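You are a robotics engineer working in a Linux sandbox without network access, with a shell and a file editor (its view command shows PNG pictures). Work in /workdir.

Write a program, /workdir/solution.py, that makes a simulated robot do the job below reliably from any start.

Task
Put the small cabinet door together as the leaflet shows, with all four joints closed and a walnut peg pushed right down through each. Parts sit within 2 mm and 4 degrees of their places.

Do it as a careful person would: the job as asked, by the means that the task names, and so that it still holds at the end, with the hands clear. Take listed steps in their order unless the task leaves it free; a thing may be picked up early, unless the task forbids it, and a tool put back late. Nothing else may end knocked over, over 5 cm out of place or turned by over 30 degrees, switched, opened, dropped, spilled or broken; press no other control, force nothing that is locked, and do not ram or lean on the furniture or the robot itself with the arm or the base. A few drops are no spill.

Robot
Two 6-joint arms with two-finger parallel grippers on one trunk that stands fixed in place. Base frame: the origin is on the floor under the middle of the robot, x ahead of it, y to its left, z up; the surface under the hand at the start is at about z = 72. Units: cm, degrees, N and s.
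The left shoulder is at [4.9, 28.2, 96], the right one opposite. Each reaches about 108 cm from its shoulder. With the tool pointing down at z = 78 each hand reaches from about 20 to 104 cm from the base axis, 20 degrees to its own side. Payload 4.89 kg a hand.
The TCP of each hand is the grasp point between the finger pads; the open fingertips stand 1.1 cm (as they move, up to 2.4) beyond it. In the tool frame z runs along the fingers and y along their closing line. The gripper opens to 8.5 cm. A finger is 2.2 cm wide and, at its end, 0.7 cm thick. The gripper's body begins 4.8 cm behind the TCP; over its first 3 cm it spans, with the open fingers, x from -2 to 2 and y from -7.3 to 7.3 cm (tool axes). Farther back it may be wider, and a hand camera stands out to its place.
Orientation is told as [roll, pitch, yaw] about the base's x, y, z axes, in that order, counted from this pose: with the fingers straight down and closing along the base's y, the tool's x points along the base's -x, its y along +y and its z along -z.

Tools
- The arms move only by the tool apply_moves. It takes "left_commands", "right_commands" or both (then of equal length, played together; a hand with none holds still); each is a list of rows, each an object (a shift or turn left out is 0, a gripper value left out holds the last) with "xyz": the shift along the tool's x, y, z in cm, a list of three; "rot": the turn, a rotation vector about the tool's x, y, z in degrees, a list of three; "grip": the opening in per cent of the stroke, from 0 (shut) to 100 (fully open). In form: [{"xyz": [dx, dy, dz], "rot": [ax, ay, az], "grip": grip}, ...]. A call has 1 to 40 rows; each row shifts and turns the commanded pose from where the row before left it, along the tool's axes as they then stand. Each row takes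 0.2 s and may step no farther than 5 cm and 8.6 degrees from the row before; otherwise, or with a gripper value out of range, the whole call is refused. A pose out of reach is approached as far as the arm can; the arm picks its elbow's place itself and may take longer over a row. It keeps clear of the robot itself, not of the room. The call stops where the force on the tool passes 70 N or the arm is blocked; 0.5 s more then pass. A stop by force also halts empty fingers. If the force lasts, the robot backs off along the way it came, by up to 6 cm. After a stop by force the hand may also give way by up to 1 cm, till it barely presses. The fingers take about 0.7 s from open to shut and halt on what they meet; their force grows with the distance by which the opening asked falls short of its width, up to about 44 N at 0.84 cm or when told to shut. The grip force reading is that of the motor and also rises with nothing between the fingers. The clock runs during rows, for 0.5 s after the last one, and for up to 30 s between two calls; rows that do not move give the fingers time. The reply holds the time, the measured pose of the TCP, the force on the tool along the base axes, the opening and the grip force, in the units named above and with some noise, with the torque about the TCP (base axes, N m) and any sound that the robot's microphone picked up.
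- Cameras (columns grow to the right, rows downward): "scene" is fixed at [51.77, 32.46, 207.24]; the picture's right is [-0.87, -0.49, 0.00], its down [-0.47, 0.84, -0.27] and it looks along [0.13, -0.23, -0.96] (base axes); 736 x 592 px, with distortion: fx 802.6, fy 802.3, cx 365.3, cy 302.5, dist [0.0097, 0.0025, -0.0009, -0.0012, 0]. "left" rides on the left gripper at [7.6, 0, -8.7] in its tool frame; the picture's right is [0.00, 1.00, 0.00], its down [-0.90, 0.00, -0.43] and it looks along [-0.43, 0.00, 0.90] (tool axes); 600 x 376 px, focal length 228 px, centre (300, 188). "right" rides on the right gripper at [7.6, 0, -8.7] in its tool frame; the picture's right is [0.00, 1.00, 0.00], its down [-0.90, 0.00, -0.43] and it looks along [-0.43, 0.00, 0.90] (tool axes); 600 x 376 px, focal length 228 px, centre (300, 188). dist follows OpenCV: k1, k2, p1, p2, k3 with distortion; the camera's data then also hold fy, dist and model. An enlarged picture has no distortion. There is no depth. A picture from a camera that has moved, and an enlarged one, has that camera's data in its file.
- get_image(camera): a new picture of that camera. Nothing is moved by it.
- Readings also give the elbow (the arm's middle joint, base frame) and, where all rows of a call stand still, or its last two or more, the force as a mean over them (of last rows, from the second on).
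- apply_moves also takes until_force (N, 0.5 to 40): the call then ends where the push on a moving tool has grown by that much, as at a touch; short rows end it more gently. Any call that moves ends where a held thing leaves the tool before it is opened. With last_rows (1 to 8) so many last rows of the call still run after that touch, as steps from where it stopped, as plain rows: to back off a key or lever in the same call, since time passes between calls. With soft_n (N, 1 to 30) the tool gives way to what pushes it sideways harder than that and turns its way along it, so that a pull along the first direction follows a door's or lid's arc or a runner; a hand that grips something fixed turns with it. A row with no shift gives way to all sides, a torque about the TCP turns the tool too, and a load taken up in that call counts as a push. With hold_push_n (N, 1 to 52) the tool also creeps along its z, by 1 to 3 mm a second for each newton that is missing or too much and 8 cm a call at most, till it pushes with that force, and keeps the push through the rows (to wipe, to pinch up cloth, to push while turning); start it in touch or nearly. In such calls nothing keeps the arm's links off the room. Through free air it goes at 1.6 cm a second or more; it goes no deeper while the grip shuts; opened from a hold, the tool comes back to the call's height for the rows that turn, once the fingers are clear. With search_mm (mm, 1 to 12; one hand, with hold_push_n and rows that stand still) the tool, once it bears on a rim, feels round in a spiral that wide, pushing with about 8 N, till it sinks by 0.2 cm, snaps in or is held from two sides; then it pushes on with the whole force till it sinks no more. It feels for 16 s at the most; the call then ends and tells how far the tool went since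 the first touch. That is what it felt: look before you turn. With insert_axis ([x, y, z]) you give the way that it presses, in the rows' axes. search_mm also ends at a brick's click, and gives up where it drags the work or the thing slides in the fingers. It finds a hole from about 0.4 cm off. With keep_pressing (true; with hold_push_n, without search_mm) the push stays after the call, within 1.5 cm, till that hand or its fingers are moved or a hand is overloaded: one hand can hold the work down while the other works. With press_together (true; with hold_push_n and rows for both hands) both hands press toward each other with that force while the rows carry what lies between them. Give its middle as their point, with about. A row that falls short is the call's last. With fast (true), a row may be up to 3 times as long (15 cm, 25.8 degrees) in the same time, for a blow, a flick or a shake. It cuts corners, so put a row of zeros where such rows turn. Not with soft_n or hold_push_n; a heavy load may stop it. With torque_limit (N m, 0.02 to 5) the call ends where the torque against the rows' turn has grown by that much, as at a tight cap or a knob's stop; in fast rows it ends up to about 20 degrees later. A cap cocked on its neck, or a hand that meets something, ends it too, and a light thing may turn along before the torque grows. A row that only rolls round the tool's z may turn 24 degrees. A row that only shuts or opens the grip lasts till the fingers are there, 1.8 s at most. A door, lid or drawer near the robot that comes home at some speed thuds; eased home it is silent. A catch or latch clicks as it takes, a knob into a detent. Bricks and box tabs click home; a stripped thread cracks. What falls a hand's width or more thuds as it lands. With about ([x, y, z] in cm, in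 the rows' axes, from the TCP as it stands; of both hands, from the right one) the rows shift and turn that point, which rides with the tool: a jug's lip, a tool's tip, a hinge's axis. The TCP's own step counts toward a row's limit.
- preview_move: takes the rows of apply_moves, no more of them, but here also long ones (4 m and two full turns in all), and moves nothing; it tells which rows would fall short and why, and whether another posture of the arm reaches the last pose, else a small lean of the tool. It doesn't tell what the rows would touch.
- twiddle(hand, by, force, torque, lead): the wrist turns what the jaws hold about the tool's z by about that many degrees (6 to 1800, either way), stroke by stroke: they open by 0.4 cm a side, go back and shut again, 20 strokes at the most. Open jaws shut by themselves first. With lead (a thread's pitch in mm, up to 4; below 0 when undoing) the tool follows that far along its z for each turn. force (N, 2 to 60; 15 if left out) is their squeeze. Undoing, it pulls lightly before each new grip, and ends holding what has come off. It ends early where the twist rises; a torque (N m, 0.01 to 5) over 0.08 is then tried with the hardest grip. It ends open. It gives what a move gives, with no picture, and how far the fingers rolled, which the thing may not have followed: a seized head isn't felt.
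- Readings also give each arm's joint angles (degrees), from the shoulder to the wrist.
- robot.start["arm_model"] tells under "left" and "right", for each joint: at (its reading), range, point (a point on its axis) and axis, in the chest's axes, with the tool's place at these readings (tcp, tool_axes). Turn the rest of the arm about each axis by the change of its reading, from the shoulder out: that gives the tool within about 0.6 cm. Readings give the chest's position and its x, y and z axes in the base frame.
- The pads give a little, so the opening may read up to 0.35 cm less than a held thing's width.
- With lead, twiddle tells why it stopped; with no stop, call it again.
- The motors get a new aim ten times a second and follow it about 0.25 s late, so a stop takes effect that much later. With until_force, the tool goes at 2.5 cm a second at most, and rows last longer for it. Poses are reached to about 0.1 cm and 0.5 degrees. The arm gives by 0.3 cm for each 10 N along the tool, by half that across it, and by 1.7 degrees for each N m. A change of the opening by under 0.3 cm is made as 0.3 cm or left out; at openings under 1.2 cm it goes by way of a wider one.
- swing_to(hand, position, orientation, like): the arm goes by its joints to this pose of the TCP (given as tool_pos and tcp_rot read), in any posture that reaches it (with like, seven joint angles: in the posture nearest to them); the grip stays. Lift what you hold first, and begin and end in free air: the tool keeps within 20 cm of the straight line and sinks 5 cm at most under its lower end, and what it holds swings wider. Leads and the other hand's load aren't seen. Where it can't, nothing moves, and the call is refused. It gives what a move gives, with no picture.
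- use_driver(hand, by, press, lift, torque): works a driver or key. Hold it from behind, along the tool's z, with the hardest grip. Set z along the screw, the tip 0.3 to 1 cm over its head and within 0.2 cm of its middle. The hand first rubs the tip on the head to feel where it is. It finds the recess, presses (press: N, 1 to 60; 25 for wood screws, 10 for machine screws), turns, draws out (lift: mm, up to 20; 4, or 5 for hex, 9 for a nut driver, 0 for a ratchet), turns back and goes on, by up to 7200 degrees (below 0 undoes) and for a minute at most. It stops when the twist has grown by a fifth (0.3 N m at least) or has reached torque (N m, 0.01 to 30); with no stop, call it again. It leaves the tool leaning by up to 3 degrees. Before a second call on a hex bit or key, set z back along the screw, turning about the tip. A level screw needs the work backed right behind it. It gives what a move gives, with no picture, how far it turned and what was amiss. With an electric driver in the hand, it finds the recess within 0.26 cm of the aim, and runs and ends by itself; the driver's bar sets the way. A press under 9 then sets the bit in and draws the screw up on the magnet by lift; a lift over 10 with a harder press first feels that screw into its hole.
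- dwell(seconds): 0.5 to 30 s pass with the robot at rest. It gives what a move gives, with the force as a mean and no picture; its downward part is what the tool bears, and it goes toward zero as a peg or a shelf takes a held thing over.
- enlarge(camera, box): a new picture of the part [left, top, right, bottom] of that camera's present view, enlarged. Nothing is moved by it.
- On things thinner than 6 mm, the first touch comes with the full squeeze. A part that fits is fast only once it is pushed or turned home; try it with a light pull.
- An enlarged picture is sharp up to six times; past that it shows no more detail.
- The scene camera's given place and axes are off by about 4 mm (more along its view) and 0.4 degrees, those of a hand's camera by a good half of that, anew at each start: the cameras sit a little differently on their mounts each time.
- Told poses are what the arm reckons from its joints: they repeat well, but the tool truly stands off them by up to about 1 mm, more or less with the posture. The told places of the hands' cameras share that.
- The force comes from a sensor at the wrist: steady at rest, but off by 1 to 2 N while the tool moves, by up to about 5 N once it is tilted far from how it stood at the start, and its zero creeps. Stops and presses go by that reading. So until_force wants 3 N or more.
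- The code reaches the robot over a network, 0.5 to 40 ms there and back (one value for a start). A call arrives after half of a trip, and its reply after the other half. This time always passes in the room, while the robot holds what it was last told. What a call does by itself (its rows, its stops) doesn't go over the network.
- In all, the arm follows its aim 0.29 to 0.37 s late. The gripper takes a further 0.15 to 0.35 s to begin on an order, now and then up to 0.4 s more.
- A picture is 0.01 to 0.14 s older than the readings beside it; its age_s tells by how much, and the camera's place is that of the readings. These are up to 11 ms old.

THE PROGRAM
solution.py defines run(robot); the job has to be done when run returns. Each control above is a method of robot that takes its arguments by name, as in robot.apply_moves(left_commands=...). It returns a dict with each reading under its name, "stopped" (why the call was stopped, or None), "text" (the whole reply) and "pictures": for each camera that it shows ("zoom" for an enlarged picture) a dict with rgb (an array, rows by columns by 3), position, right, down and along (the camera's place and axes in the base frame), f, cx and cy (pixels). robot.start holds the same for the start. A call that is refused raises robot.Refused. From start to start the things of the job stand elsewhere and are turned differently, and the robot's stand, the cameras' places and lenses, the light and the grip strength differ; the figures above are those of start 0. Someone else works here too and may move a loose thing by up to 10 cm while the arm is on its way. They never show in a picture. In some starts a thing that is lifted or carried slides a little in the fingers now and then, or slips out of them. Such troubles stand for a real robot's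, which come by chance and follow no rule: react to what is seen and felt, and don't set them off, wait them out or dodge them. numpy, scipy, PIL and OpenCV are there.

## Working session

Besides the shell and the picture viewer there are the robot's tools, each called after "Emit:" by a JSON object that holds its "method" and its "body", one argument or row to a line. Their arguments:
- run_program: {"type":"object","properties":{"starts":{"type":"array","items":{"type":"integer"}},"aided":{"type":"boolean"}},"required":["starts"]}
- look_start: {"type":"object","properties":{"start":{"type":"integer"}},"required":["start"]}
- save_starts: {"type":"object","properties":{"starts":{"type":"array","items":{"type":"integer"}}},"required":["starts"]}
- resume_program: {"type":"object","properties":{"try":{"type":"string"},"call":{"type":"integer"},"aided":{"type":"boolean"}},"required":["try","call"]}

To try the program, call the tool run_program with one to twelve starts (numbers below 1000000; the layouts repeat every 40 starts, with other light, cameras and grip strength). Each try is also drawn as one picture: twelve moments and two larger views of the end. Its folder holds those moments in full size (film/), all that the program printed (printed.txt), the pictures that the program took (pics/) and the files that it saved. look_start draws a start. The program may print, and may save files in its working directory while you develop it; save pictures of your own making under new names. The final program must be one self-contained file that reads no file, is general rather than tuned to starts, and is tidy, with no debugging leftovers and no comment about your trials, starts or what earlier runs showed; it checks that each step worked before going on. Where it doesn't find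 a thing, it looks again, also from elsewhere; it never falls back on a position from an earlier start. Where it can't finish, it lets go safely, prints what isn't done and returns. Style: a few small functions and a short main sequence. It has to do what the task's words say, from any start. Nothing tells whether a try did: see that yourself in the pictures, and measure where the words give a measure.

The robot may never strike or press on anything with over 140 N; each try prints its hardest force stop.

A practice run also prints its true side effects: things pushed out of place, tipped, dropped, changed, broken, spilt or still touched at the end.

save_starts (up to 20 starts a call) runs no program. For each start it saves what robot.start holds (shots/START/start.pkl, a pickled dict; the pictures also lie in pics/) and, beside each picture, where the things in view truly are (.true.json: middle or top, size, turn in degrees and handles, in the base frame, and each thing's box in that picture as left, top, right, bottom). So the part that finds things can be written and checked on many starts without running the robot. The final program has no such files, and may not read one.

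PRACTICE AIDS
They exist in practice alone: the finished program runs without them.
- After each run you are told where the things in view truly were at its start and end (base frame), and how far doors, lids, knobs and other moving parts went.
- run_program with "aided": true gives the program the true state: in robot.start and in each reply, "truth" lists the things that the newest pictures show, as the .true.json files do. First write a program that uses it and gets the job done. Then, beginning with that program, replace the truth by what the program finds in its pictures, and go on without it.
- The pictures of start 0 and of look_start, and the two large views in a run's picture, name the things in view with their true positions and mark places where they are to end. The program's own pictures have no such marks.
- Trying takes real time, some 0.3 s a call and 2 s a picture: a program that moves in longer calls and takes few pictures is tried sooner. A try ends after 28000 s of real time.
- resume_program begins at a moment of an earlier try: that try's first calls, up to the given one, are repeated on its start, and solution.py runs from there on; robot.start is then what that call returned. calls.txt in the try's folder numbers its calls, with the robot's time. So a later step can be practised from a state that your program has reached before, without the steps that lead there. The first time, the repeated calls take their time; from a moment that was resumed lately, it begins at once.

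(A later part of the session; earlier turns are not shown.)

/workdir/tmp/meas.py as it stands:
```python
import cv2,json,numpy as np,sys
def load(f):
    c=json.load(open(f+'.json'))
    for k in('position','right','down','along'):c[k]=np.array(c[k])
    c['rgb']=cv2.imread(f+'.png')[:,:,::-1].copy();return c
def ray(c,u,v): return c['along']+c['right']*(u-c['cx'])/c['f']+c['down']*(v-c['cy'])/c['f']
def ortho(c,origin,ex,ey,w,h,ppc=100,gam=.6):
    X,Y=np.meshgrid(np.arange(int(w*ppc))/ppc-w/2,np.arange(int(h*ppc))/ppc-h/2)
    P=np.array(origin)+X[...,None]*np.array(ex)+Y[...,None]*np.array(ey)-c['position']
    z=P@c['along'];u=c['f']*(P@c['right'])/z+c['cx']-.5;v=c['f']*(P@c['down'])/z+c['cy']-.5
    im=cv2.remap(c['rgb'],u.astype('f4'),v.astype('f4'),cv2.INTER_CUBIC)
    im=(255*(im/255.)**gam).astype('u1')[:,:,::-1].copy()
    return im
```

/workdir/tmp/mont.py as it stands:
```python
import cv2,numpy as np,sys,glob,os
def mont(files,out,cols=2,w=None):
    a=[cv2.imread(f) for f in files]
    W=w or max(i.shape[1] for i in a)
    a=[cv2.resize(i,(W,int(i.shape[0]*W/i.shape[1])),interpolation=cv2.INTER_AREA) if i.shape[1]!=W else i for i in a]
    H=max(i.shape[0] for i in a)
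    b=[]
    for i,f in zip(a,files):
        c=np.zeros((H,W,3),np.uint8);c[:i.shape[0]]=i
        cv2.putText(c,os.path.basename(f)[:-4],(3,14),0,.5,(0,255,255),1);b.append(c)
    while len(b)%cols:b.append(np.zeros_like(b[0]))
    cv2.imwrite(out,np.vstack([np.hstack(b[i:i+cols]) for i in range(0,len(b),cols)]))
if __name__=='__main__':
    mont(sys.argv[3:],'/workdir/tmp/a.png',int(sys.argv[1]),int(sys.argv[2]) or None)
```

View /workdir/tmp/a.png

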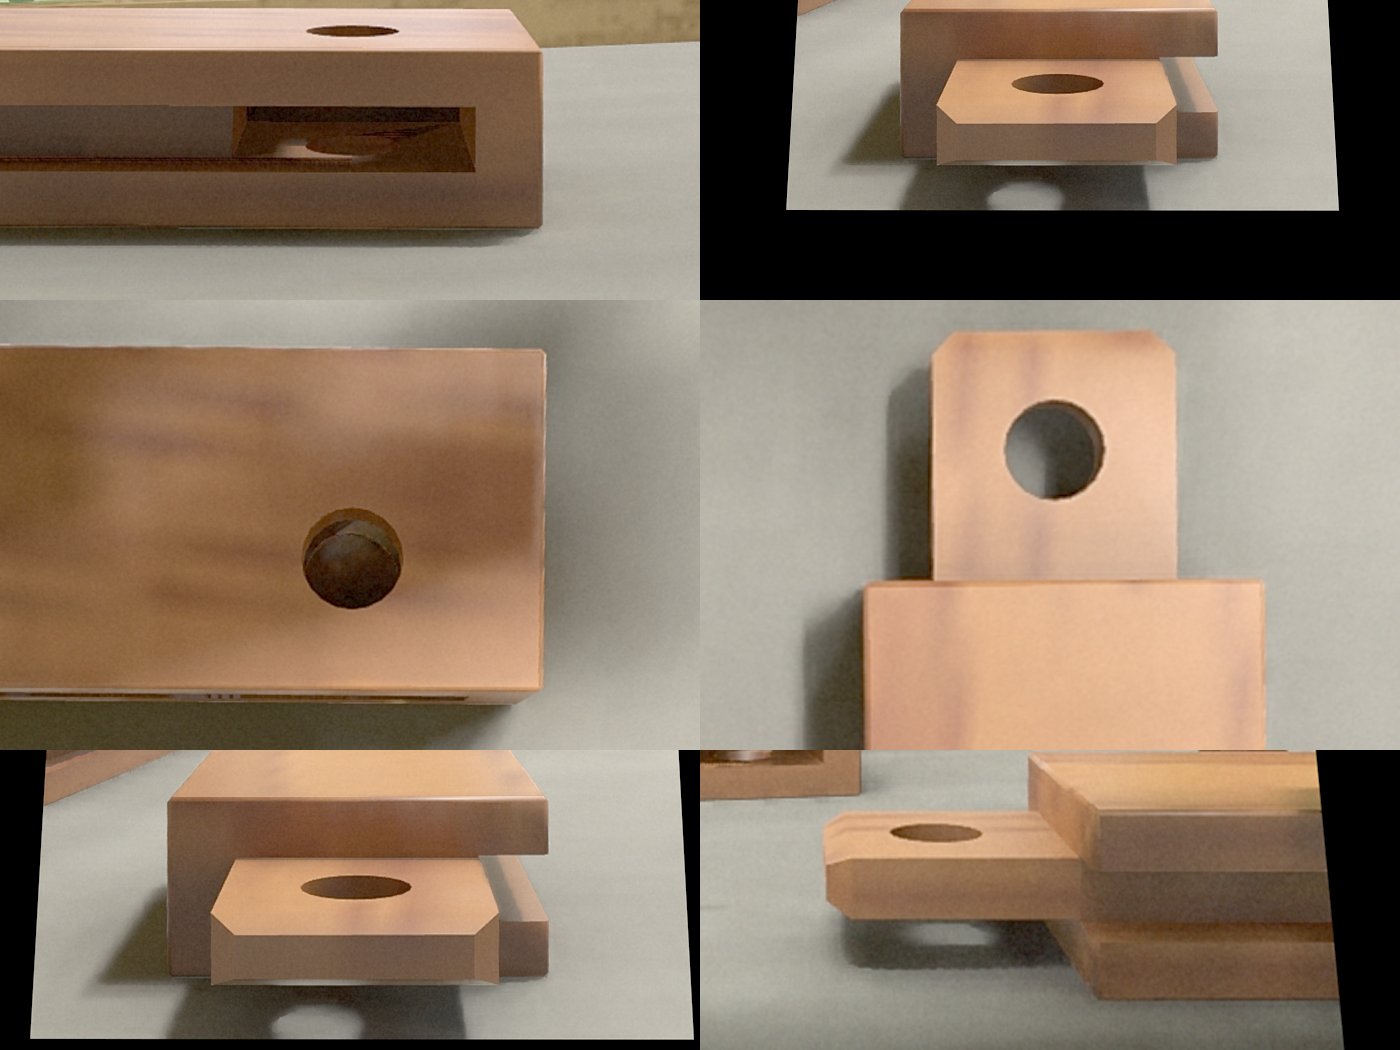

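```bash
cd /workdir; python3 - <<'E'
import sys; sys.path.insert(0,'/workdir/tmp')
from meas import *
d='/workdir/runs/005_start0/pics/'
def ax(y): a=np.radians(y); return np.array([np.cos(a),np.sin(a),0]),np.array([-np.sin(a),np.cos(a),0])
ez=np.array([0,0,1.])
ex,ey=ax(-46);c0=np.array([88.6,26.5,72.9])
a=ortho(load(d+'045_zoom'),c0+.25*ez,ex,-ey,17.5,7,80,.8)
b=ortho(load(d+'050_zoom'),c0-8.25*ex,ey,-ez,7,4,gam=1)
c=ortho(load(d+'055_zoom'),c0+6*ex-2.9*ey,ex,-ez,7,4,gam=1)
ex,ey=ax(121)
e=ortho(load(d+'032_zoom'),[68.1,-2,73.6],ex,-ez,7,4)
cc=load('/workdir/runs/004_start0/pics/034_right')
ex,ey=ax(-135)
f=ortho(load('/workdir/runs/004_start0/pics/003_right'),[85,-2,72.8],ex,-ey,35,20,20,1)
cv2.imwrite('/workdir/tmp/a.png',np.vstack([a,np.hstack([b,c]),np.hstack([e,f])]))
E
```

```text
(no output)
```

View /workdir/tmp/a.png

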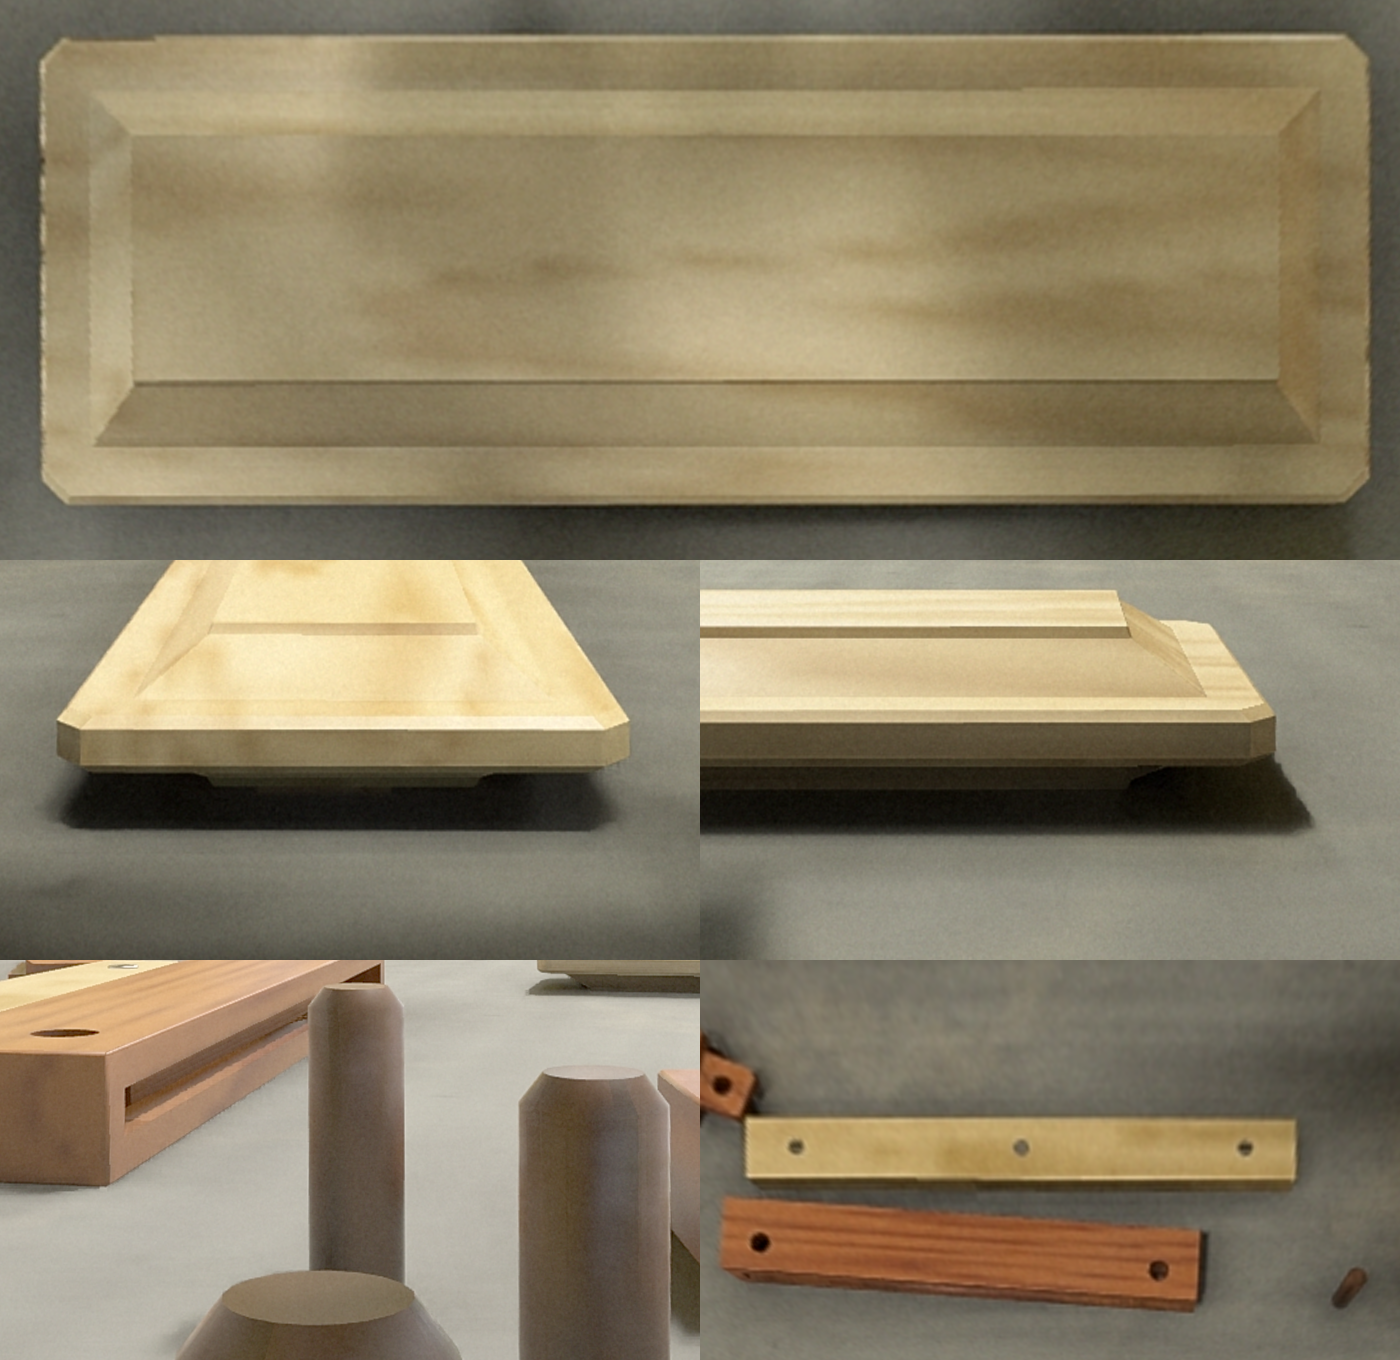

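```bash
cd /workdir; cat > tmp/base2.py <<'E'
import numpy as np, cv2, pickle
from scipy.spatial.transform import Rotation as Rot
np.set_printoptions(precision=2,suppress=True,linewidth=200)
DOWN=np.diag([-1.,1.,-1.])
def axes(pose): return Rot.from_euler('xyz',pose[3:],degrees=True).as_matrix()@DOWN
def wrap(a): return (a+180)%360-180
class Hand:
    last=None
    def __init__(s,robot,side):
        s.robot=robot;s.side=side;Hand.last=robot.start
        s.base=np.array([6,42 if side=='left' else -42])
    def get(s,k): return np.array(Hand.last[s.side+'_'+k],float)
    def unwrap(s,p):
        p=np.array(p,float); d=p[:2]-s.base; az=np.degrees(np.arctan2(d[1],d[0]))+(1 if s.side=='left' else -1)*np.degrees(np.arcsin(13.4/np.linalg.norm(d)))
        p[5]=az+wrap(p[5]-az); return p
    @property
    def pose(s): return s.unwrap(np.r_[s.get('tool_pos'),s.get('tcp_rot')])
    def call(s,rows,**kw):
        Hand.last=s.robot.apply_moves(**{s.side+'_commands':rows},**kw)
        if Hand.last['stopped']: print('   STOP',Hand.last['stopped'])
        if 'reach' in Hand.last['text']: print('   REACH',[l for l in Hand.last['text'].split('\n') if 'reach' in l])
        return Hand.last
    def move(s,*way,step=4.5,grip=None,**kw):
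        a=s.pose;P=[a]
        for b in way:
            b=s.unwrap(b);a=P[-1]
            n=int(max(1,np.ceil(np.linalg.norm(b[:3]-a[:3])/step),np.ceil(np.linalg.norm(b[3:]-a[3:])/7.5)))
            P+=[a+(b-a)*(i+1)/n for i in range(n)]
        rows=[{'xyz':(axes(a).T@(b-a)[:3]).tolist(),'rot':Rot.from_matrix(axes(a).T@axes(b)).as_rotvec(degrees=True).tolist()} for a,b in zip(P,P[1:])]
        if grip is not None: rows[0]['grip']=min(100,grip/8.5*100)
        for i in range(0,len(rows),40): s.call(rows[i:i+40],**kw)
    def by(s,d,**kw): s.move(s.pose+np.r_[d,np.zeros(6-len(d))],**kw)
    def exact(s,p,n=2):
        for i in range(n):
            s.move(p)
    def grip(s,w): s.call([{'grip':min(100,w/8.5*100)}])
    def show(s,t=''): print(t,'t=%.1f'%Hand.last['time'],s.pose,'F',s.get('ft_force'),'open',s.get('opening'),s.get('gripper_force'))
E
cat tmp/base2.py > solution.py; cat >> solution.py <<'E'
def run(robot):
    R=Hand(robot,'right');L=Hand(robot,'left')
    L.move([60,18,90,0,0,0]); R.move([60,-15,88,0,-55,90]); L.show();R.show()
    robot.get_image(camera='right'); robot.enlarge(camera='right',box=[200,110,400,235])
    L.move([60,18,90,0,0,90]);
    for w in (8.5,5.8,3.4,0):
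        L.grip(w); L.show(); robot.enlarge(camera='right',box=[225,130,375,224])
    R.move([50,-30,100,0,0,0])
    p=np.array([60,32,80,0,0,0.])
    for w in (0,1.5,3.4,4.5,5.8,7,8.5):
        L.grip(w); L.move([60,32,75.5,0,0,0]); L.by([0,0,-3],step=.2,until_force=4); L.show('touch'); 
        Hand.last=robot.dwell(seconds=.5); L.show('   dwell'); L.by([0,0,1.5])
    for d in ([0,0,2],[.1,0,0],[.1,0,0],[-.1,0,0],[.03,0,0],[.03,0,0],[0,.05,0],[0,-.05,0],[0,0,0,0,0,.3],[0,0,0,0,0,.3],[0,0,0,0,0,-.3],[5,0,0],[0,0,0],[-5,0,0],[0,0,0]):
        a=L.pose;L.by(d);print(d,L.pose-a)
    p=np.array([70,10,82,0,0,70.])
    for i in range(4): L.move(p); print(L.pose-p)
    print(Hand.last['text'])
    print(robot.preview_move(left_commands=[{'xyz':[0,60,0]}]))
E
```

```text
(no output)
```

Emit:
{"method": "run_program", "body": {
  "starts": [3],
  "aided": true
}}

```text
start 3: the program ran to its end; ended at 85 s after 69 calls; force stops 0; side effects: none; picture: runs/006_start3/film.png
truly, at the start (base frame, cm): door stile middle [82.9, -0.3, 72.9], turned -89.0 degrees; door rail middle [70.9, 0.6, 72.9], turned 98.0 degrees; door rail middle [71.6, 15.2, 72.9], turned -88.0 degrees; raised panel middle [99.3, 28.8, 72.9], turned 170.0 degrees; door stile middle [68.2, -38.1, 72.9], turned -70.0 degrees; walnut peg middle [73.0, -19.1, 73.6], turned 29.0 degrees; walnut peg middle [88.2, -18.0, 73.6], turned -50.0 degrees; walnut peg middle [86.3, -23.6, 73.6], turned 103.0 degrees; walnut peg middle [89.1, -30.9, 73.6], turned 28.0 degrees; peg block middle [81.0, -28.0, 72.9], turned -90.0 degrees
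truly, at the end (base frame, cm): door stile middle [82.9, -0.3, 72.9], turned -89.0 degrees; door rail middle [70.9, 0.6, 72.9], turned 98.0 degrees; door rail middle [71.6, 15.2, 72.9], turned -88.0 degrees; raised panel middle [99.3, 28.8, 72.9], turned 170.0 degrees; door stile middle [68.2, -38.1, 72.9], turned -70.0 degrees; walnut peg middle [73.0, -19.1, 73.6], turned 29.0 degrees; walnut peg middle [88.2, -18.0, 73.6], turned -50.0 degrees; walnut peg middle [86.3, -23.6, 73.6], turned 103.0 degrees; walnut peg middle [89.1, -30.9, 73.6], turned 28.0 degrees; cabinet door leaflet middle [105.9, -9.3, 85.3], turned -77.0 degrees; peg block middle [81.0, -28.0, 72.9], turned -90.0 degrees
 0.2, 0.1]
left_wrist_torque: [-0.05, 0.02, 0.01]
left_opening: 8.48
left_gripper_force: 0.2
left_joint angles: [15.7, 41.0, 0.0, 83.0, 123.9, 89.7, 85.6]
left_elbow: [32.59, 33.77, 128.12]
right_tool_pos: [50.02, -30.0, 100.04]
right_tcp_rot: [-0.1, -0.2, 0.5]
right_ft_force: [0.5, 0.1, -0.9]
right_wrist_torque: [-0.01, 0.09, -0.01]
right_opening: 8.51
right_gripper_force: 0.0
right_joint angles: [-1.8, -4.0, 0.0, 115.2, 111.4, 90.1, -2.3]
right_elbow: [2.99, -41.21, 138.4]
left joints allow a turn about the tool's z of: [260.0, -90.0]
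chest position: [0.02, 0.03, 96.0]
chest axes: [[1.0, 0.0, 0.0], [0.0, 1.0, 0.0], [0.0, 0.0, 1.0]]
{'stopped': None, 'text': "left hand would fall short: row 1 (row 1: the arm would meet the robot's body; short by 12.8 cm and 0.0 degrees; no clear posture reaches the last pose from here)", 'left hand would fall short': "row 1 (row 1: the arm would meet the robot's body; short by 12.8 cm and 0.0 degrees; no clear posture reaches the last pose from here)", 'truth': [{'name': 'door stile', 'centre': [82.9, -0.3, 72.9], 'size': [23.0, 3.4, 1.8], 'yaw': -89.0, 'tilt': 0, 'foot_top_z': [72.0, 73.8]}, {'name': 'door rail', 'centre': [70.9, 0.6, 72.9], 'size': [3.8, 9.6, 1.8], 'yaw': 98.0, 'tilt': 0, 'foot_top_z': [72.0, 73.8]}, {'name': 'door rail', 'centre': [71.6, 15.2, 72.9], 'size': [3.8, 9.6, 1.8], 'yaw': -88.0, 'tilt': 0, 'foot_top_z': [72.0, 73.8]}, {'name': 'raised panel', 'centre': [99.3, 28.8, 72.9], 'size': [16.5, 5.8, 1.8], 'yaw': 170.0, 'tilt': 0, 'foot_top_z': [72.0, 73.8]}, {'name': 'door stile', 'centre': [68.2, -38.1, 72.9], 'size': [23.0, 3.4, 1.8], 'yaw': -70.0, 'tilt': 0, 'foot_top_z': [72.0, 73.8]}, {'name': 'walnut peg', 'centre': [73.0, -19.1, 73.6], 'size': [1.0, 1.0, 3.2], 'yaw': 29.0, 'tilt': 0, 'foot_top_z': [72.0, 75.2]}, {'name': 'walnut peg', 'centre': [88.2, -18.0, 73.6], 'size': [1.0, 1.0, 3.2], 'yaw': -50.0, 'tilt': 0, 'foot_top_z': [72.0, 75.2]}, {'name': 'walnut peg', 'centre': [86.3, -23.6, 73.6], 'size': [1.0, 1.0, 3.2], 'yaw': 103.0, 'tilt': 0, 'foot_top_z': [72.0, 75.2]}, {'name': 'walnut peg', 'centre': [89.1, -30.9, 73.6], 'size': [1.0, 1.0, 3.2], 'yaw': 28.0, 'tilt': 0, 'foot_top_z': [72.0, 75.2]}, {'name': 'cabinet door leaflet', 'centre': [105.9, -9.3, 85.3], 'size': [42.0, 19.3, 26.5], 'yaw': -77.0, 'tilt': 0, 'foot_top_z': [72.0, 98.5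]}, {'name': 'peg block', 'centre': [81.0, -28.0, 72.9], 'size': [16.5, 4.5, 1.8], 'yaw': -90.0, 'tilt': 0, 'foot_top_z': [72.0, 73.8]}], 'pictures': {}}
```

```bash
cd /workdir; d=$(ls -d runs/*|tail -1); python3 tmp/mont.py 2 0 $d/pics/*zoom.png $(ls $d/pics/*right.png|tail -1); head -50 $d/printed.txt
```

```text
 t=5.0 [59.99 18.01 90.04  0.    0.1  -0.  ] F [-0.7  0.1  0.4] open 8.51 0.1
 t=5.0 [ 60.01 -15.01  88.03   0.1  -55.    89.7 ] F [-0.9 -1.1 -1.5] open 8.51 0.0
 t=9.3 [60.   18.   90.05  0.1   0.   89.9 ] F [ 0.  -0.1 -0.2] open 8.51 0.0
 t=10.8 [60.   18.   90.05  0.1   0.   89.9 ] F [-0.1  0.1 -0.4] open 5.85 0.0
 t=12.1 [60.   18.   90.05  0.1   0.   89.9 ] F [0. 0. 0.] open 3.44 0.0
 t=13.7 [60.   18.   90.05  0.1   0.   89.9 ] F [ 0.2  0.1 -0.1] open 0.0 27.3
   STOP stopped in row 8 (left hand): the force on the tool changed by as much as was asked; the commanded pose now lies on the row's line, as far along as the tool got
touch t=23.5 [60.09 31.96 74.35 -0.1  -0.2  -0.1 ] F [ 0.  -0.1  0.8] open 0.0 26.9
   dwell t=24.6 [60.09 31.96 74.35 -0.1  -0.2  -0.1 ] F [-0.3  0.1  0.5] open 0.0 27.3
   STOP stopped in row 8 (left hand): the force on the tool changed by as much as was asked; the commanded pose now lies on the row's line, as far along as the tool got
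touch t=29.8 [59.99 32.02 74.4  -0.1  -0.2  -0.1 ] F [-0.1  0.3  1. ] open 1.48 0.0
   dwell t=30.8 [59.99 32.02 74.4  -0.1  -0.3  -0.1 ] F [0.  0.3 0.6] open 1.48 0.1
   STOP stopped in row 8 (left hand): the force on the tool changed by as much as was asked; the commanded pose now lies on the row's line, as far along as the tool got
touch t=36.1 [60.01 31.97 74.29  0.    0.1  -0.1 ] F [0.3 0.2 1. ] open 3.39 0.2
   dwell t=37.1 [60.01 31.97 74.29 -0.1   0.1  -0.1 ] F [0.2 0.3 0.5] open 3.39 0.1
   STOP stopped in row 9 (left hand): the force on the tool changed by as much as was asked; the commanded pose now lies on the row's line, as far along as the tool got
touch t=42.5 [59.96 32.04 74.15  0.4   0.   -0.1 ] F [-0.3  0.3  1.3] open 4.48 0.1
   dwell t=43.6 [59.96 32.04 74.16  0.4  -0.1  -0.1 ] F [-0.6  0.5  0.8] open 4.48 0.0
   STOP stopped in row 10 (left hand): the force on the tool changed by as much as was asked; the commanded pose now lies on the row's line, as far along as the tool got
touch t=49.2 [60.03 31.97 73.91  0.   -0.1  -0.1 ] F [0.2 0.1 0.9] open 5.8 0.1
   dwell t=50.3 [60.02 31.98 73.92 -0.1  -0.1  -0.1 ] F [-0.2  0.2  0.8] open 5.8 0.2
   STOP stopped in row 12 (left hand): the force on the tool changed by as much as was asked; the commanded pose now lies on the row's line, as far along as the tool got
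touch t=56.3 [60.   32.05 73.6   0.    0.2  -0.1 ] F [-0.7 -0.1  0.8] open 7.0 0.2
   dwell t=57.3 [60.   32.05 73.6   0.    0.2  -0.1 ] F [-0.3 -0.2  0.4] open 7.0 0.1
   STOP stopped in row 14 (left hand): the force on the tool changed by as much as was asked; the commanded pose now lies on the row's line, as far along as the tool got
touch t=63.8 [60.   32.   73.08  0.   -0.3   0.  ] F [0.1 0.4 0.9] open 8.51 0.8
   dwell t=64.8 [59.99 32.01 73.08  0.   -0.3  -0.1 ] F [-0.4  0.3  0.7] open 8.51 0.4
[0, 0, 2] [-0.03 -0.01  2.01  0.    0.1  -0.  ]
[0.1, 0, 0] [ 0.09 -0.01  0.01  0.    0.    0.  ]
[0.1, 0, 0] [ 0.11 -0.03  0.01  0.    0.    0.  ]
[-0.1, 0, 0] [-0.1   0.01 -0.01  0.    0.   -0.  ]
[0.03, 0, 0] [ 0.01  0.    0.    0.    0.   -0.  ]
[0.03, 0, 0] [0.08 0.   0.02 0.   0.   0.  ]
[0, 0.05, 0] [ 0.    0.   -0.01  0.    0.    0.  ]
[0, -0.05, 0] [0. 0. 0. 0. 0. 0.]
[0, 0, 0, 0, 0, 0.3] [0.  0.  0.  0.  0.  0.5]
[0, 0, 0, 0, 0, 0.3] [0. 0. 0. 0. 0. 0.]
[0, 0, 0, 0, 0, -0.3] [0. 0. 0. 0. 0. 0.]
[5, 0, 0] [ 4.96  0.01 -0.01  0.    0.1  -0.  ]
[0, 0, 0] [-0.02  0.01  0.    0.   -0.1  -0.  ]
[-5, 0, 0] [-4.96  0.02  0.02  0.   -0.1   0.  ]
[0, 0, 0] [ 0.01  0.    0.    0.    0.1  -0.  ]
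[ 0.02 -0.1  -0.13  0.5  -0.2  -0.1 ]
[ 0.    0.05  0.03 -0.3   0.2  -0.1 ]
[ 0.01  0.05  0.03 -0.2  -0.3   0.4 ]
[ 0.03 -0.03 -0.07  0.1   0.3  -0.1 ]
time: 85.0
left_tool_pos: [70.03, 9.97, 81.93]
left_tcp_rot: [0.1, 0.3, 69.9]
left_ft_force: [-0.3, 0.2, 0.1]
```

View /workdir/tmp/a.png

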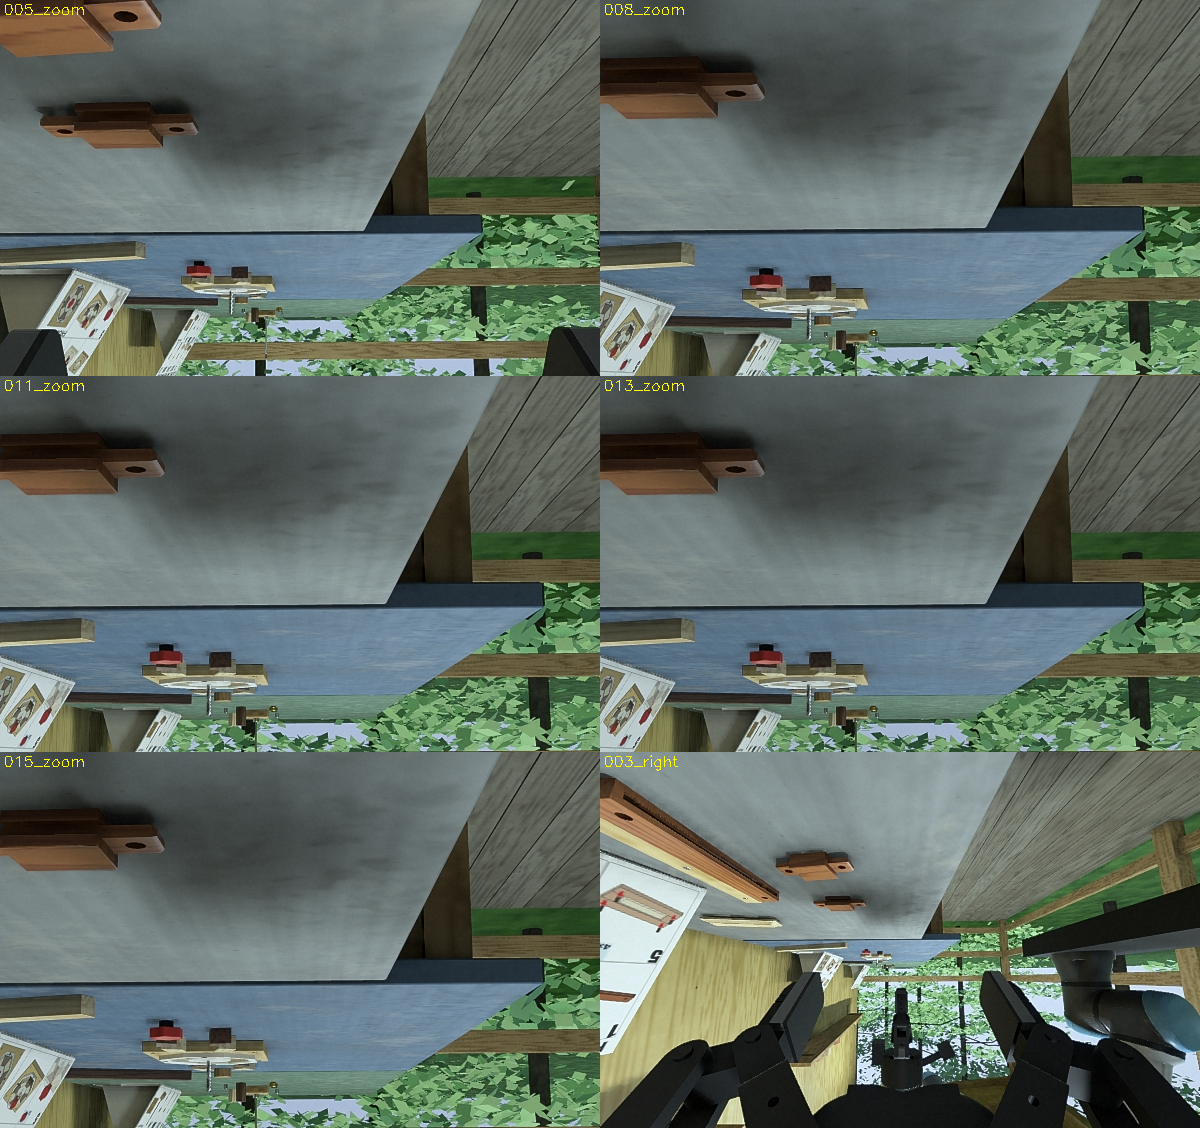

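```bash
cd /workdir; cat shots/13/pics/000_scene.true.json | python3 -c "
import json,sys
for o in json.load(sys.stdin)['things']: print(o['name'],o['centre'],o['yaw'])"; cat shots/13/pics/000_left.true.json | python3 -c "
import json,sys
for o in json.load(sys.stdin)['things']: print(o['name'],o['centre'],o['yaw'])"
cat tmp/base2.py > solution.py; cat >> solution.py <<'E'
def tip(w): return 2.42-5.7+np.sqrt(5.7**2-((w-1.2)/2)**2)
def run(robot):
    R=Hand(robot,'right');L=Hand(robot,'left')
    L.move([60,18,86,0,0,0]); R.move([60,-15,92,0,-64.5,90]); L.show();R.show()
    robot.enlarge(camera='right',box=[200,130,400,255])
    L.move([60,18,86,0,0,90]);
    for w in (8.5,3.4,0):
        L.grip(w); L.show(); robot.enlarge(camera='right',box=[225,125,375,219])
    R.move([50,-30,100,0,0,0]); L.move([60,20,95,0,0,0]); robot.get_image(camera='left')
    T={}
    for o in Hand.last['truth']+robot.start['truth']: T[tuple(o['centre'])]=o
    T=list(T.values()); print(T)
    def near(n,x,y): return min([o for o in T if n in o['name']],key=lambda o:np.hypot(o['centre'][0]-x,o['centre'][1]-y))
    def pick(H,o,yaw,w,z=None):
        x,y,_=o['centre']; z=z or 72.3+tip(w)
        H.move(np.r_[H.pose[:2],max(H.pose[2],82),H.pose[3:]],[x,y,82,0,0,yaw],grip=w+1.6); H.move([x,y,z,0,0,yaw]); H.grip(0); H.show('gripped'); return z
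    def carry(H,p):
        H.by([0,0,4.5]); H.show('lifted'); H.move(np.r_[p[:2],H.pose[2],p[3:]]); H.move(p); H.move(p); H.show('set')
    def push(H,d,f=20):
        for k in range(8):
            H.by(np.array(d)/8,step=.25,until_force=f); H.show(' push')
            if Hand.last['stopped']: break
    S=near('stile',78,2); sx,sy,_=S['centre']
    L.move([sx-4,sy,82,0,0,0],grip=0); L.move([sx-3.6,sy,74.8,0,0,0]); push(L,[3,0,0],10); fx=L.pose[0]+1.1; L.by([-1,0,0]); L.by([0,0,6]);
    robot.get_image(camera='left')
    for o,side in ((near('rail',69,7),-1),(near('rail',64,35),1)):
        yaw=o['yaw']-90 if side==1 else o['yaw']+90
        z=pick(L,o,yaw,3.8); carry(L,np.array([fx-5.3,sy+9.6*side,z,0,0,0])); robot.enlarge(camera='left',box=[150,100,450,288])
        push(L,[4,0,0]); robot.enlarge(camera='left',box=[150,100,450,288]); L.grip(5.5); L.by([0,0,6]); robot.get_image(camera='left');print([o for o in Hand.last['truth']])
    o=near('panel',80,21); z=pick(L,o,o['yaw']+180,5.8); carry(L,np.array([fx-4.6-2.5-.5-2.9,sy,z,0,0,-90])); robot.get_image(camera='left')
    push(L,[6,0,0]); robot.get_image(camera='left'); L.grip(6.6); L.by([0,0,4]); L.move([fx-8.5,sy,79,0,0,0],grip=0);L.move([fx-9.2,sy,74.7,0,0,0]); push(L,[4,0,0],15); L.by([-1,0,0]); L.by([0,0,6]); robot.get_image(camera='left')
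    L.move([50,35,100,0,0,0])
    o=near('stile',65,-24); z=pick(R,o,o['yaw'],3.4); carry(R,np.array([fx-4.6-2.5-.5-1.7,sy,z,0,0,90])); robot.get_image(camera='right')
    push(R,[1.6,0,0]); robot.get_image(camera='right'); R.grip(4); R.by([0,0,4]); R.move([fx-11.5,sy,79,0,0,0],grip=0);R.move([fx-11.5,sy,74.7,0,0,0]); push(R,[3.5,0,0],30); R.by([-1,0,0]); R.by([0,0,6]); robot.get_image(camera='right')
    for o,(hx,hy) in zip([o for o in T if 'peg' in o['name'] and 'block' not in o['name']],[(fx+1.3,sy-9.6),(fx-5.9,sy-9.6),(fx-5.9,sy+9.6),(fx+1.3,sy+9.6)]):
        z=pick(R,o,0,1,76.4); carry(R,np.array([hx,hy,z+2.1,0,0,0])); robot.enlarge(camera='right',box=[240,200,360,275])
        push(R,[0,0,-2.4],30); R.grip(2.5); R.by([0,0,4]); robot.enlarge(camera='right',box=[200,130,400,255])
E
```

```text
door stile [78.1, 2.3, 72.9] -90.0
door rail [69.0, 6.9, 72.9] -27.0
door rail [64.0, 35.2, 72.9] -23.0
raised panel [80.2, 21.1, 72.9] 170.0
door stile [65.1, -24.1, 72.9] 108.0
walnut peg [87.8, -15.1, 73.6] -94.0
walnut peg [88.8, -24.0, 73.6] -10.0
walnut peg [81.3, -35.3, 73.6] 179.0
walnut peg [70.1, -40.3, 73.6] 111.0
peg block [76.0, -28.0, 72.9] -90.0
door stile [78.1, 2.3, 72.9] -90.0
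door rail [69.0, 6.9, 72.9] -27.0
door rail [64.0, 35.2, 72.9] -23.0
raised panel [80.2, 21.1, 72.9] 170.0
door stile [65.1, -24.1, 72.9] 108.0
walnut peg [87.8, -15.1, 73.6] -94.0
walnut peg [88.8, -24.0, 73.6] -10.0
walnut peg [81.3, -35.3, 73.6] 179.0
walnut peg [70.1, -40.3, 73.6] 111.0
peg block [76.0, -28.0, 72.9] -90.0
```

Emit:
{"method": "run_program", "body": {
  "starts": [13],
  "aided": true
}}

```text
start 13: the program ran to its end; ended at 226 s after 196 calls; force stops 1, the hardest at 108 N; side effects: none; picture: runs/007_start13/film.png
truly, at the start (base frame, cm): door stile middle [78.1, 2.3, 72.9], turned -90.0 degrees; door rail middle [69.0, 6.9, 72.9], turned -27.0 degrees; door rail middle [64.0, 35.2, 72.9], turned -23.0 degrees; raised panel middle [80.2, 21.1, 72.9], turned 170.0 degrees; door stile middle [65.1, -24.1, 72.9], turned 108.0 degrees; walnut peg middle [87.8, -15.1, 73.6], turned -94.0 degrees; walnut peg middle [88.8, -24.0, 73.6], turned -10.0 degrees; walnut peg middle [81.3, -35.3, 73.6], turned 179.0 degrees; walnut peg middle [70.1, -40.3, 73.6], turned 111.0 degrees; peg block middle [76.0, -28.0, 72.9], turned -90.0 degrees
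truly, at the end (base frame, cm): door stile middle [78.5, 2.3, 72.9], turned -89.0 degrees; door rail middle [74.5, -7.4, 72.9], turned -88.0 degrees; door rail middle [74.2, 11.9, 72.9], turned 90.0 degrees; raised panel middle [70.4, 1.8, 73.4], turned 89.0 degrees; door stile middle [66.7, 2.5, 73.7], turned 89.0 degrees; walnut peg middle [78.2, -7.3, 73.9], turned -102.0 degrees; walnut peg middle [70.9, -7.6, 73.6], turned -12.0 degrees; walnut peg middle [70.6, 12.0, 73.6], turned 166.0 degrees; walnut peg middle [76.8, 11.8, 74.3], turned 91.0 degrees; cabinet door leaflet middle [105.2, -13.7, 85.3], turned -83.0 degrees; peg block middle [76.0, -28.0, 72.9], turned -90.0 degrees
 t=173.1 [71.01 -7.31 77.95  0.    0.2  -0.  ] F [-0.2  0.6  0.9] open 0.92 30.3
 push t=174.1 [70.99 -7.32 77.58  0.    0.2   0.  ] F [0.2 0.2 0.9] open 0.92 30.7
 push t=175.1 [71.02 -7.31 77.33  0.    0.2   0.  ] F [ 0.2 -0.3  0.5] open 0.92 31.1
 push t=176.2 [71.04 -7.3  77.04  0.    0.2  -0.  ] F [0.1 0.3 0.4] open 0.92 30.9
 push t=177.2 [71.03 -7.32 76.75  0.    0.2   0.  ] F [0.7 0.9 0.3] open 0.92 30.9
 push t=178.2 [71.02 -7.3  76.41  0.    0.2  -0.  ] F [0.  0.4 0.7] open 0.92 31.0
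 push t=179.2 [71.03 -7.29 76.37  0.    0.2   0.  ] F [-1.4 -0.5  6.7] open 0.92 31.0
gripped t=186.3 [ 81.34 -35.26  76.43  -0.1   -0.1    0.1 ] F [-0.2  0.1  0.7] open 0.95 31.1
lifted t=187.1 [ 81.32 -35.25  80.82  -0.1    0.     0.1 ] F [0.2 0.4 0. ] open 0.95 30.9
set t=191.6 [70.93 11.92 78.47  0.3   0.1   0.  ] F [-0.1  0.   0.2] open 0.95 30.4
 push t=192.6 [70.99 11.98 78.18  0.3   0.1   0.  ] F [-0.4 -0.2  0.8] open 0.95 30.7
 push t=193.6 [70.98 11.97 77.88  0.3   0.    0.  ] F [-0.1  0.4  0.2] open 0.95 31.0
 push t=194.6 [70.97 11.99 77.57  0.3   0.1  -0.  ] F [-0.2  0.1  1.4] open 0.95 30.5
 push t=195.6 [70.97 12.   77.55  0.3   0.    0.  ] F [-1.3 -0.9  5.9] open 0.95 30.8
 push t=196.7 [70.98 12.02 77.53  0.3   0.    0.  ] F [-2.5 -1.  12. ] open 0.95 30.6
 push t=197.7 [71.04 11.99 77.22  0.4   0.    0.1 ] F [-3.   0.6 11.6] open 0.95 31.1
 push t=198.7 [71.08 12.01 77.17  0.5  -0.2   0.  ] F [-1.3  0.7 16.2] open 0.95 30.9
 push t=199.7 [71.03 11.96 76.21  0.4  -0.1   0.  ] F [-2.1  1.1  4.8] open 0.92 31.1
gripped t=209.5 [ 70.03 -40.37  76.43   0.     0.1   -0.3 ] F [-0.2  0.1  0.6] open 0.92 31.0
lifted t=210.3 [ 70.01 -40.39  80.89   0.     0.2   -0.3 ] F [-0.4  0.5 -0.1] open 0.92 30.7
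set t=215.0 [78.12 11.88 78.53 -0.2  -0.4  -0.4 ] F [-0.3 -0.3  0.4] open 0.92 31.1
 push t=216.0 [78.1  11.89 78.22 -0.2  -0.4  -0.4 ] F [-0.3  0.3  1. ] open 0.92 30.9
 push t=217.0 [78.19 11.94 78.23 -0.2  -0.5  -0.4 ] F [-1.6 -1.   5.9] open 0.92 30.6
 push t=218.0 [78.21 11.95 78.22 -0.2  -0.5  -0.4 ] F [-2.6 -1.4 11.1] open 0.92 30.4
 push t=219.1 [78.21 11.93 78.21  0.   -0.7  -0.4 ] F [-2.  -0.6 15.7] open 0.92 30.4
 push t=220.1 [78.28 11.95 78.01  0.1  -0.4  -0.3 ] F [-1.8 -0.7 18.2] open 0.92 30.5
 push t=221.1 [78.24 11.97 77.73  0.   -0.4  -0.3 ] F [-1.9 -1.9 17.6] open 0.92 31.0
 push t=222.1 [78.27 11.97 77.46  0.1  -0.4  -0.3 ] F [-2.4 -1.1 18.7] open 0.92 30.8
 push t=223.1 [78.28 11.97 77.26  0.1  -0.4  -0.3 ] F [-3.  -1.5 19.9] open 0.92 31.4
```

```bash
cd /workdir; d=$(ls -d runs/*|tail -1); python3 tmp/mont.py 3 0 $(ls $d/pics/*.png | grep -v 000_); grep -v "^\[{" $d/printed.txt | cut -c1-130 | sed -n 5,82p
```

```text
 t=12.2 [59.96 18.02 86.02  0.1   0.   89.9 ] F [0.2 0.  0.1] open 0.0 24.5
 push t=22.9 [74.96  2.35 74.8  -0.1   0.    0.1 ] F [-0.2  0.2  0.6] open 0.0 24.7
 push t=23.9 [75.3   2.34 74.82 -0.1   0.    0.1 ] F [ 0.  -0.2  0.3] open 0.0 24.8
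 push t=24.9 [75.69  2.39 74.83 -0.1   0.    0.1 ] F [-0.1  0.2  0.4] open 0.0 25.0
 push t=25.9 [75.81  2.35 74.85  0.    0.4   0.1 ] F [-7.9  0.4  1.6] open 0.0 21.0
   STOP stopped in row 2 (left hand): the force on the tool changed by as much as was asked; the commanded pose now lies on the ro
 push t=27.1 [75.79  2.34 74.85  0.1   0.1   0.1 ] F [-1.  -0.1  0.4] open 0.0 21.4
gripped t=34.6 [69.03  6.84 74.61  0.1  -0.1  62.9 ] F [0.1 0.7 0.5] open 3.81 30.2
lifted t=35.4 [69.02  6.86 79.1   0.2  -0.1  62.9 ] F [ 0.3 -0.1  0.6] open 3.81 30.4
set t=39.6 [71.61 -7.32 74.64  0.1   0.3  -0.  ] F [-0.4  0.7  3.3] open 3.81 30.1
 push t=40.6 [72.04 -7.32 74.6   0.1   0.2   0.  ] F [-1.3 -0.5  2.5] open 3.81 31.2
 push t=41.7 [72.65 -7.29 74.61  0.1   0.2   0.  ] F [-1.7 -0.3  2.1] open 3.81 30.7
 push t=42.7 [73.13 -7.31 74.61  0.1   0.2  -0.  ] F [-1.2 -0.9  4. ] open 3.81 30.7
 push t=43.7 [73.61 -7.34 74.59  0.1   0.2  -0.  ] F [-1.3 -0.6  2.8] open 3.81 30.5
 push t=44.7 [74.15 -7.3  74.62  0.1   0.2  -0.  ] F [-1.3  0.   2.8] open 3.81 30.3
 push t=45.7 [74.56 -7.28 74.58  0.1   0.2   0.1 ] F [-4.2 -0.2  3.9] open 3.81 30.6
 push t=46.7 [74.57 -7.29 74.59  0.2   0.6   0.1 ] F [-16.7   2.8   6.6] open 3.81 30.0
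 push t=47.8 [74.61 -7.29 74.61  0.4   1.3  -0.1 ] F [-30.2   5.9   9.3] open 3.81 30.6
gripped t=58.3 [  63.93   35.23   74.61   -0.1     0.   -113.2 ] F [ 0.  -0.2  0.3] open 3.81 30.2
lifted t=59.1 [  63.89   35.19   79.07   -0.1     0.   -113.3 ] F [-0.3  0.1 -0.6] open 3.81 30.5
set t=64.8 [71.56 11.9  74.62 -0.1   0.    0.1 ] F [ 0.4 -0.4  3. ] open 3.81 29.8
 push t=65.8 [72.07 11.96 74.61 -0.1   0.    0.1 ] F [-1.7  0.3  3.5] open 3.81 29.8
 push t=66.8 [72.54 11.9  74.61 -0.1   0.    0.1 ] F [-1.8 -0.2  4.1] open 3.81 30.6
 push t=67.8 [73.07 11.91 74.62 -0.1   0.    0.1 ] F [-0.8 -1.3  3. ] open 3.81 30.1
 push t=68.8 [73.58 11.9  74.61 -0.1   0.    0.1 ] F [-1.6  0.6  3.8] open 3.81 30.4
 push t=69.8 [74.08 11.89 74.62 -0.1   0.    0.1 ] F [-1.6 -0.4  3.4] open 3.81 29.8
 push t=70.9 [74.52 11.91 74.6  -0.1   0.   -0.1 ] F [-3.4 -0.2  4.6] open 3.81 30.5
 push t=71.9 [74.56 11.92 74.61 -0.1   0.4  -0.2 ] F [-17.7   0.6   8. ] open 3.81 30.3
 push t=72.9 [74.59 11.92 74.61 -0.1   1.2  -0.  ] F [-30.1   4.3   9.8] open 3.81 30.5
gripped t=80.5 [80.15 21.05 74.24  0.1  -0.1  -9.6 ] F [-0.3  0.3  0.7] open 5.8 30.5
lifted t=81.3 [80.17 21.07 78.71  0.1  -0.1  -9.6 ] F [-0.1 -0.2 -0.5] open 5.8 30.9
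set t=85.7 [ 66.42   2.27  74.26   0.    -0.1  -90.  ] F [-0.9  0.5  1.7] open 5.8 30.6
 push t=86.9 [ 67.12   2.35  74.26  -0.1   -0.2  -90.  ] F [ 0.  -0.4  0.2] open 5.8 31.0
 push t=88.2 [ 67.91   2.32  74.25  -0.1   -0.1  -90.  ] F [-0.4 -0.5  0.4] open 5.8 31.6
 push t=89.4 [ 68.65   2.29  74.26  -0.1   -0.2  -90.  ] F [-0.3  0.2 -0.2] open 5.8 31.2
 push t=90.6 [ 69.38   2.29  74.26  -0.2   -0.2  -89.8 ] F [-2.2 -1.3 -0.2] open 5.8 30.5
   STOP stopped in row 3 (left hand): the force on the tool changed by as much as was asked; the commanded pose now lies on the ro
 push t=92.0 [ 69.4    2.29  74.27  -0.8   -0.1  -89.8 ] F [-2.2  0.2  2.8] open 5.8 30.6
   STOP stopped in row 1 (left hand): the force on the tool passed its limit at 108 N (the readings are from after the stop); the 
 push t=99.9 [68.35  2.27 76.18  0.1   0.2   0.  ] F [-2.9 -0.7  3.7] open 0.59 0.9
 push t=100.9 [68.84  2.26 76.17  0.1   0.2  -0.  ] F [-2.8 -0.3  4.9] open 0.59 0.1
 push t=101.9 [69.33  2.23 76.17  0.1   0.2   0.  ] F [-2.7 -0.4  3.7] open 0.59 0.1
 push t=102.9 [69.88  2.31 76.18  0.1   0.2   0.  ] F [-2.1 -0.5  2.7] open 0.59 0.2
 push t=103.9 [70.4   2.27 76.18  0.1   0.3   0.  ] F [-2.3 -0.4  4.2] open 0.59 0.4
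 push t=104.9 [70.84  2.27 76.18  0.1   0.3   0.  ] F [-2.  -0.2  3.9] open 0.59 0.1
 push t=106.0 [71.34  2.24 76.16  0.1   0.3   0.  ] F [-1.9 -0.1  3.4] open 0.59 0.0
 push t=107.0 [71.88  2.26 76.14  0.1   0.3   0.  ] F [-1.8  0.1  2.7] open 0.59 0.0
gripped t=118.7 [ 65.1  -24.15  74.61  -0.2    0.2  107.8 ] F [-0.5  0.2  0.8] open 3.4 31.3
lifted t=119.5 [ 65.12 -24.2   79.14  -0.2    0.2  107.8 ] F [-0.2  0.4 -1.2] open 3.4 30.7
set t=123.8 [67.65  2.35 76.05 -1.1   0.   90.1 ] F [-14.3  -6.9  59.8] open 3.4 31.2
 push t=124.6 [67.66  2.35 76.05 -1.    0.   90.1 ] F [-20.6  -6.9  61.8] open 3.4 30.9
 push t=125.5 [67.68  2.35 76.04 -0.9   0.   90.1 ] F [-23.9  -8.2  62.5] open 3.43 30.4
   STOP stopped in row 1 (right hand): the force on the tool changed by as much as was asked; the commanded pose now lies on the r
 push t=126.4 [68.25  2.4  76.06 -1.6  -0.2  89.9 ] F [-0.5  1.5  4.6] open 3.4 31.1
 push t=134.8 [65.44  2.32 74.76  0.    0.4   0.1 ] F [-9.9  0.1  3.3] open 0.0 21.0
 push t=135.8 [65.47  2.33 74.76 -0.1   1.    0.1 ] F [-22.   -3.4   5.9] open 0.0 21.0
 push t=136.8 [66.66  2.25 74.69  0.    0.2   0.  ] F [ 0.4  0.3 -0.1] open 0.0 21.8
 push t=137.9 [67.09  2.36 74.77  0.1  -0.1   0.  ] F [-2.2 -0.1  1.2] open 0.0 21.0
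 push t=138.9 [67.48  2.28 74.71  0.1   0.   -0.  ] F [-1.9  0.7  0.6] open 0.0 21.3
 push t=139.9 [67.93  2.29 74.74  0.1  -0.1   0.1 ] F [-2.5  0.2  0.8] open 0.0 21.1
 push t=140.9 [68.34  2.35 74.8   0.1   0.    0.1 ] F [-3.9  0.5  1.7] open 0.0 21.1
 push t=141.9 [68.73  2.31 74.78  0.1   0.    0.1 ] F [-6.   0.3  1.8] open 0.0 21.3
gripped t=148.4 [ 87.78 -15.05  76.32  -0.3    0.3    0.  ] F [-0.1 -0.1  0.3] open 0.95 30.8
lifted t=149.2 [ 87.78 -15.1   80.88  -0.3    0.3    0.  ] F [-0.9  0.2 -0.6] open 0.95 31.0
set t=152.1 [78.22 -7.35 78.48  0.1   0.    0.  ] F [-0.2 -0.1  0.5] open 0.95 30.7
 push t=153.1 [78.26 -7.39 78.2   0.1   0.1  -0.  ] F [-0.1 -0.1  0.8] open 0.95 30.9
 push t=154.1 [78.23 -7.37 77.94  0.1   0.1  -0.  ] F [-1.   0.1  1.9] open 0.95 30.8
 push t=155.1 [78.2  -7.34 77.89  0.1   0.1   0.  ] F [-2.4 -0.1  6.2] open 0.95 30.2
 push t=156.2 [78.2  -7.33 77.29  0.1   0.1   0.  ] F [-0.9  0.1  0.5] open 0.95 31.3
 push t=157.2 [78.22 -7.32 77.04  0.1   0.    0.  ] F [-0.5 -0.3  0. ] open 0.95 30.7
 push t=158.2 [78.18 -7.31 76.73  0.1   0.    0.  ] F [-0.7 -0.6  0.4] open 0.95 30.9
 push t=159.3 [78.19 -7.3  76.6  -0.1  -0.2   0.  ] F [-2.3 -0.6  4.5] open 0.95 31.1
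 push t=160.3 [78.2  -7.3  76.59 -0.1  -0.2   0.1 ] F [-5.5 -0.2 10.6] open 0.95 31.1
gripped t=166.8 [ 88.78 -24.01  76.4    0.1    0.    -0.  ] F [-0.9 -0.2  0.4] open 0.92 31.3
lifted t=167.6 [ 88.73 -23.96  80.81   0.1    0.     0.  ] F [-0.3  0.  -0.9] open 0.92 30.2
set t=171.1 [71.02 -7.31 78.49  0.    0.2   0.  ] F [-0.5  0.6  0.9] open 0.92 31.5
 push t=172.1 [71.   -7.3  78.18  0.    0.2  -0.  ] F [0.1 0.6 0.9] open 0.92 30.7
 push t=173.1 [71.01 -7.31 77.95  0.    0.2  -0.  ] F [-0.2  0.6  0.9] open 0.92 30.3
```

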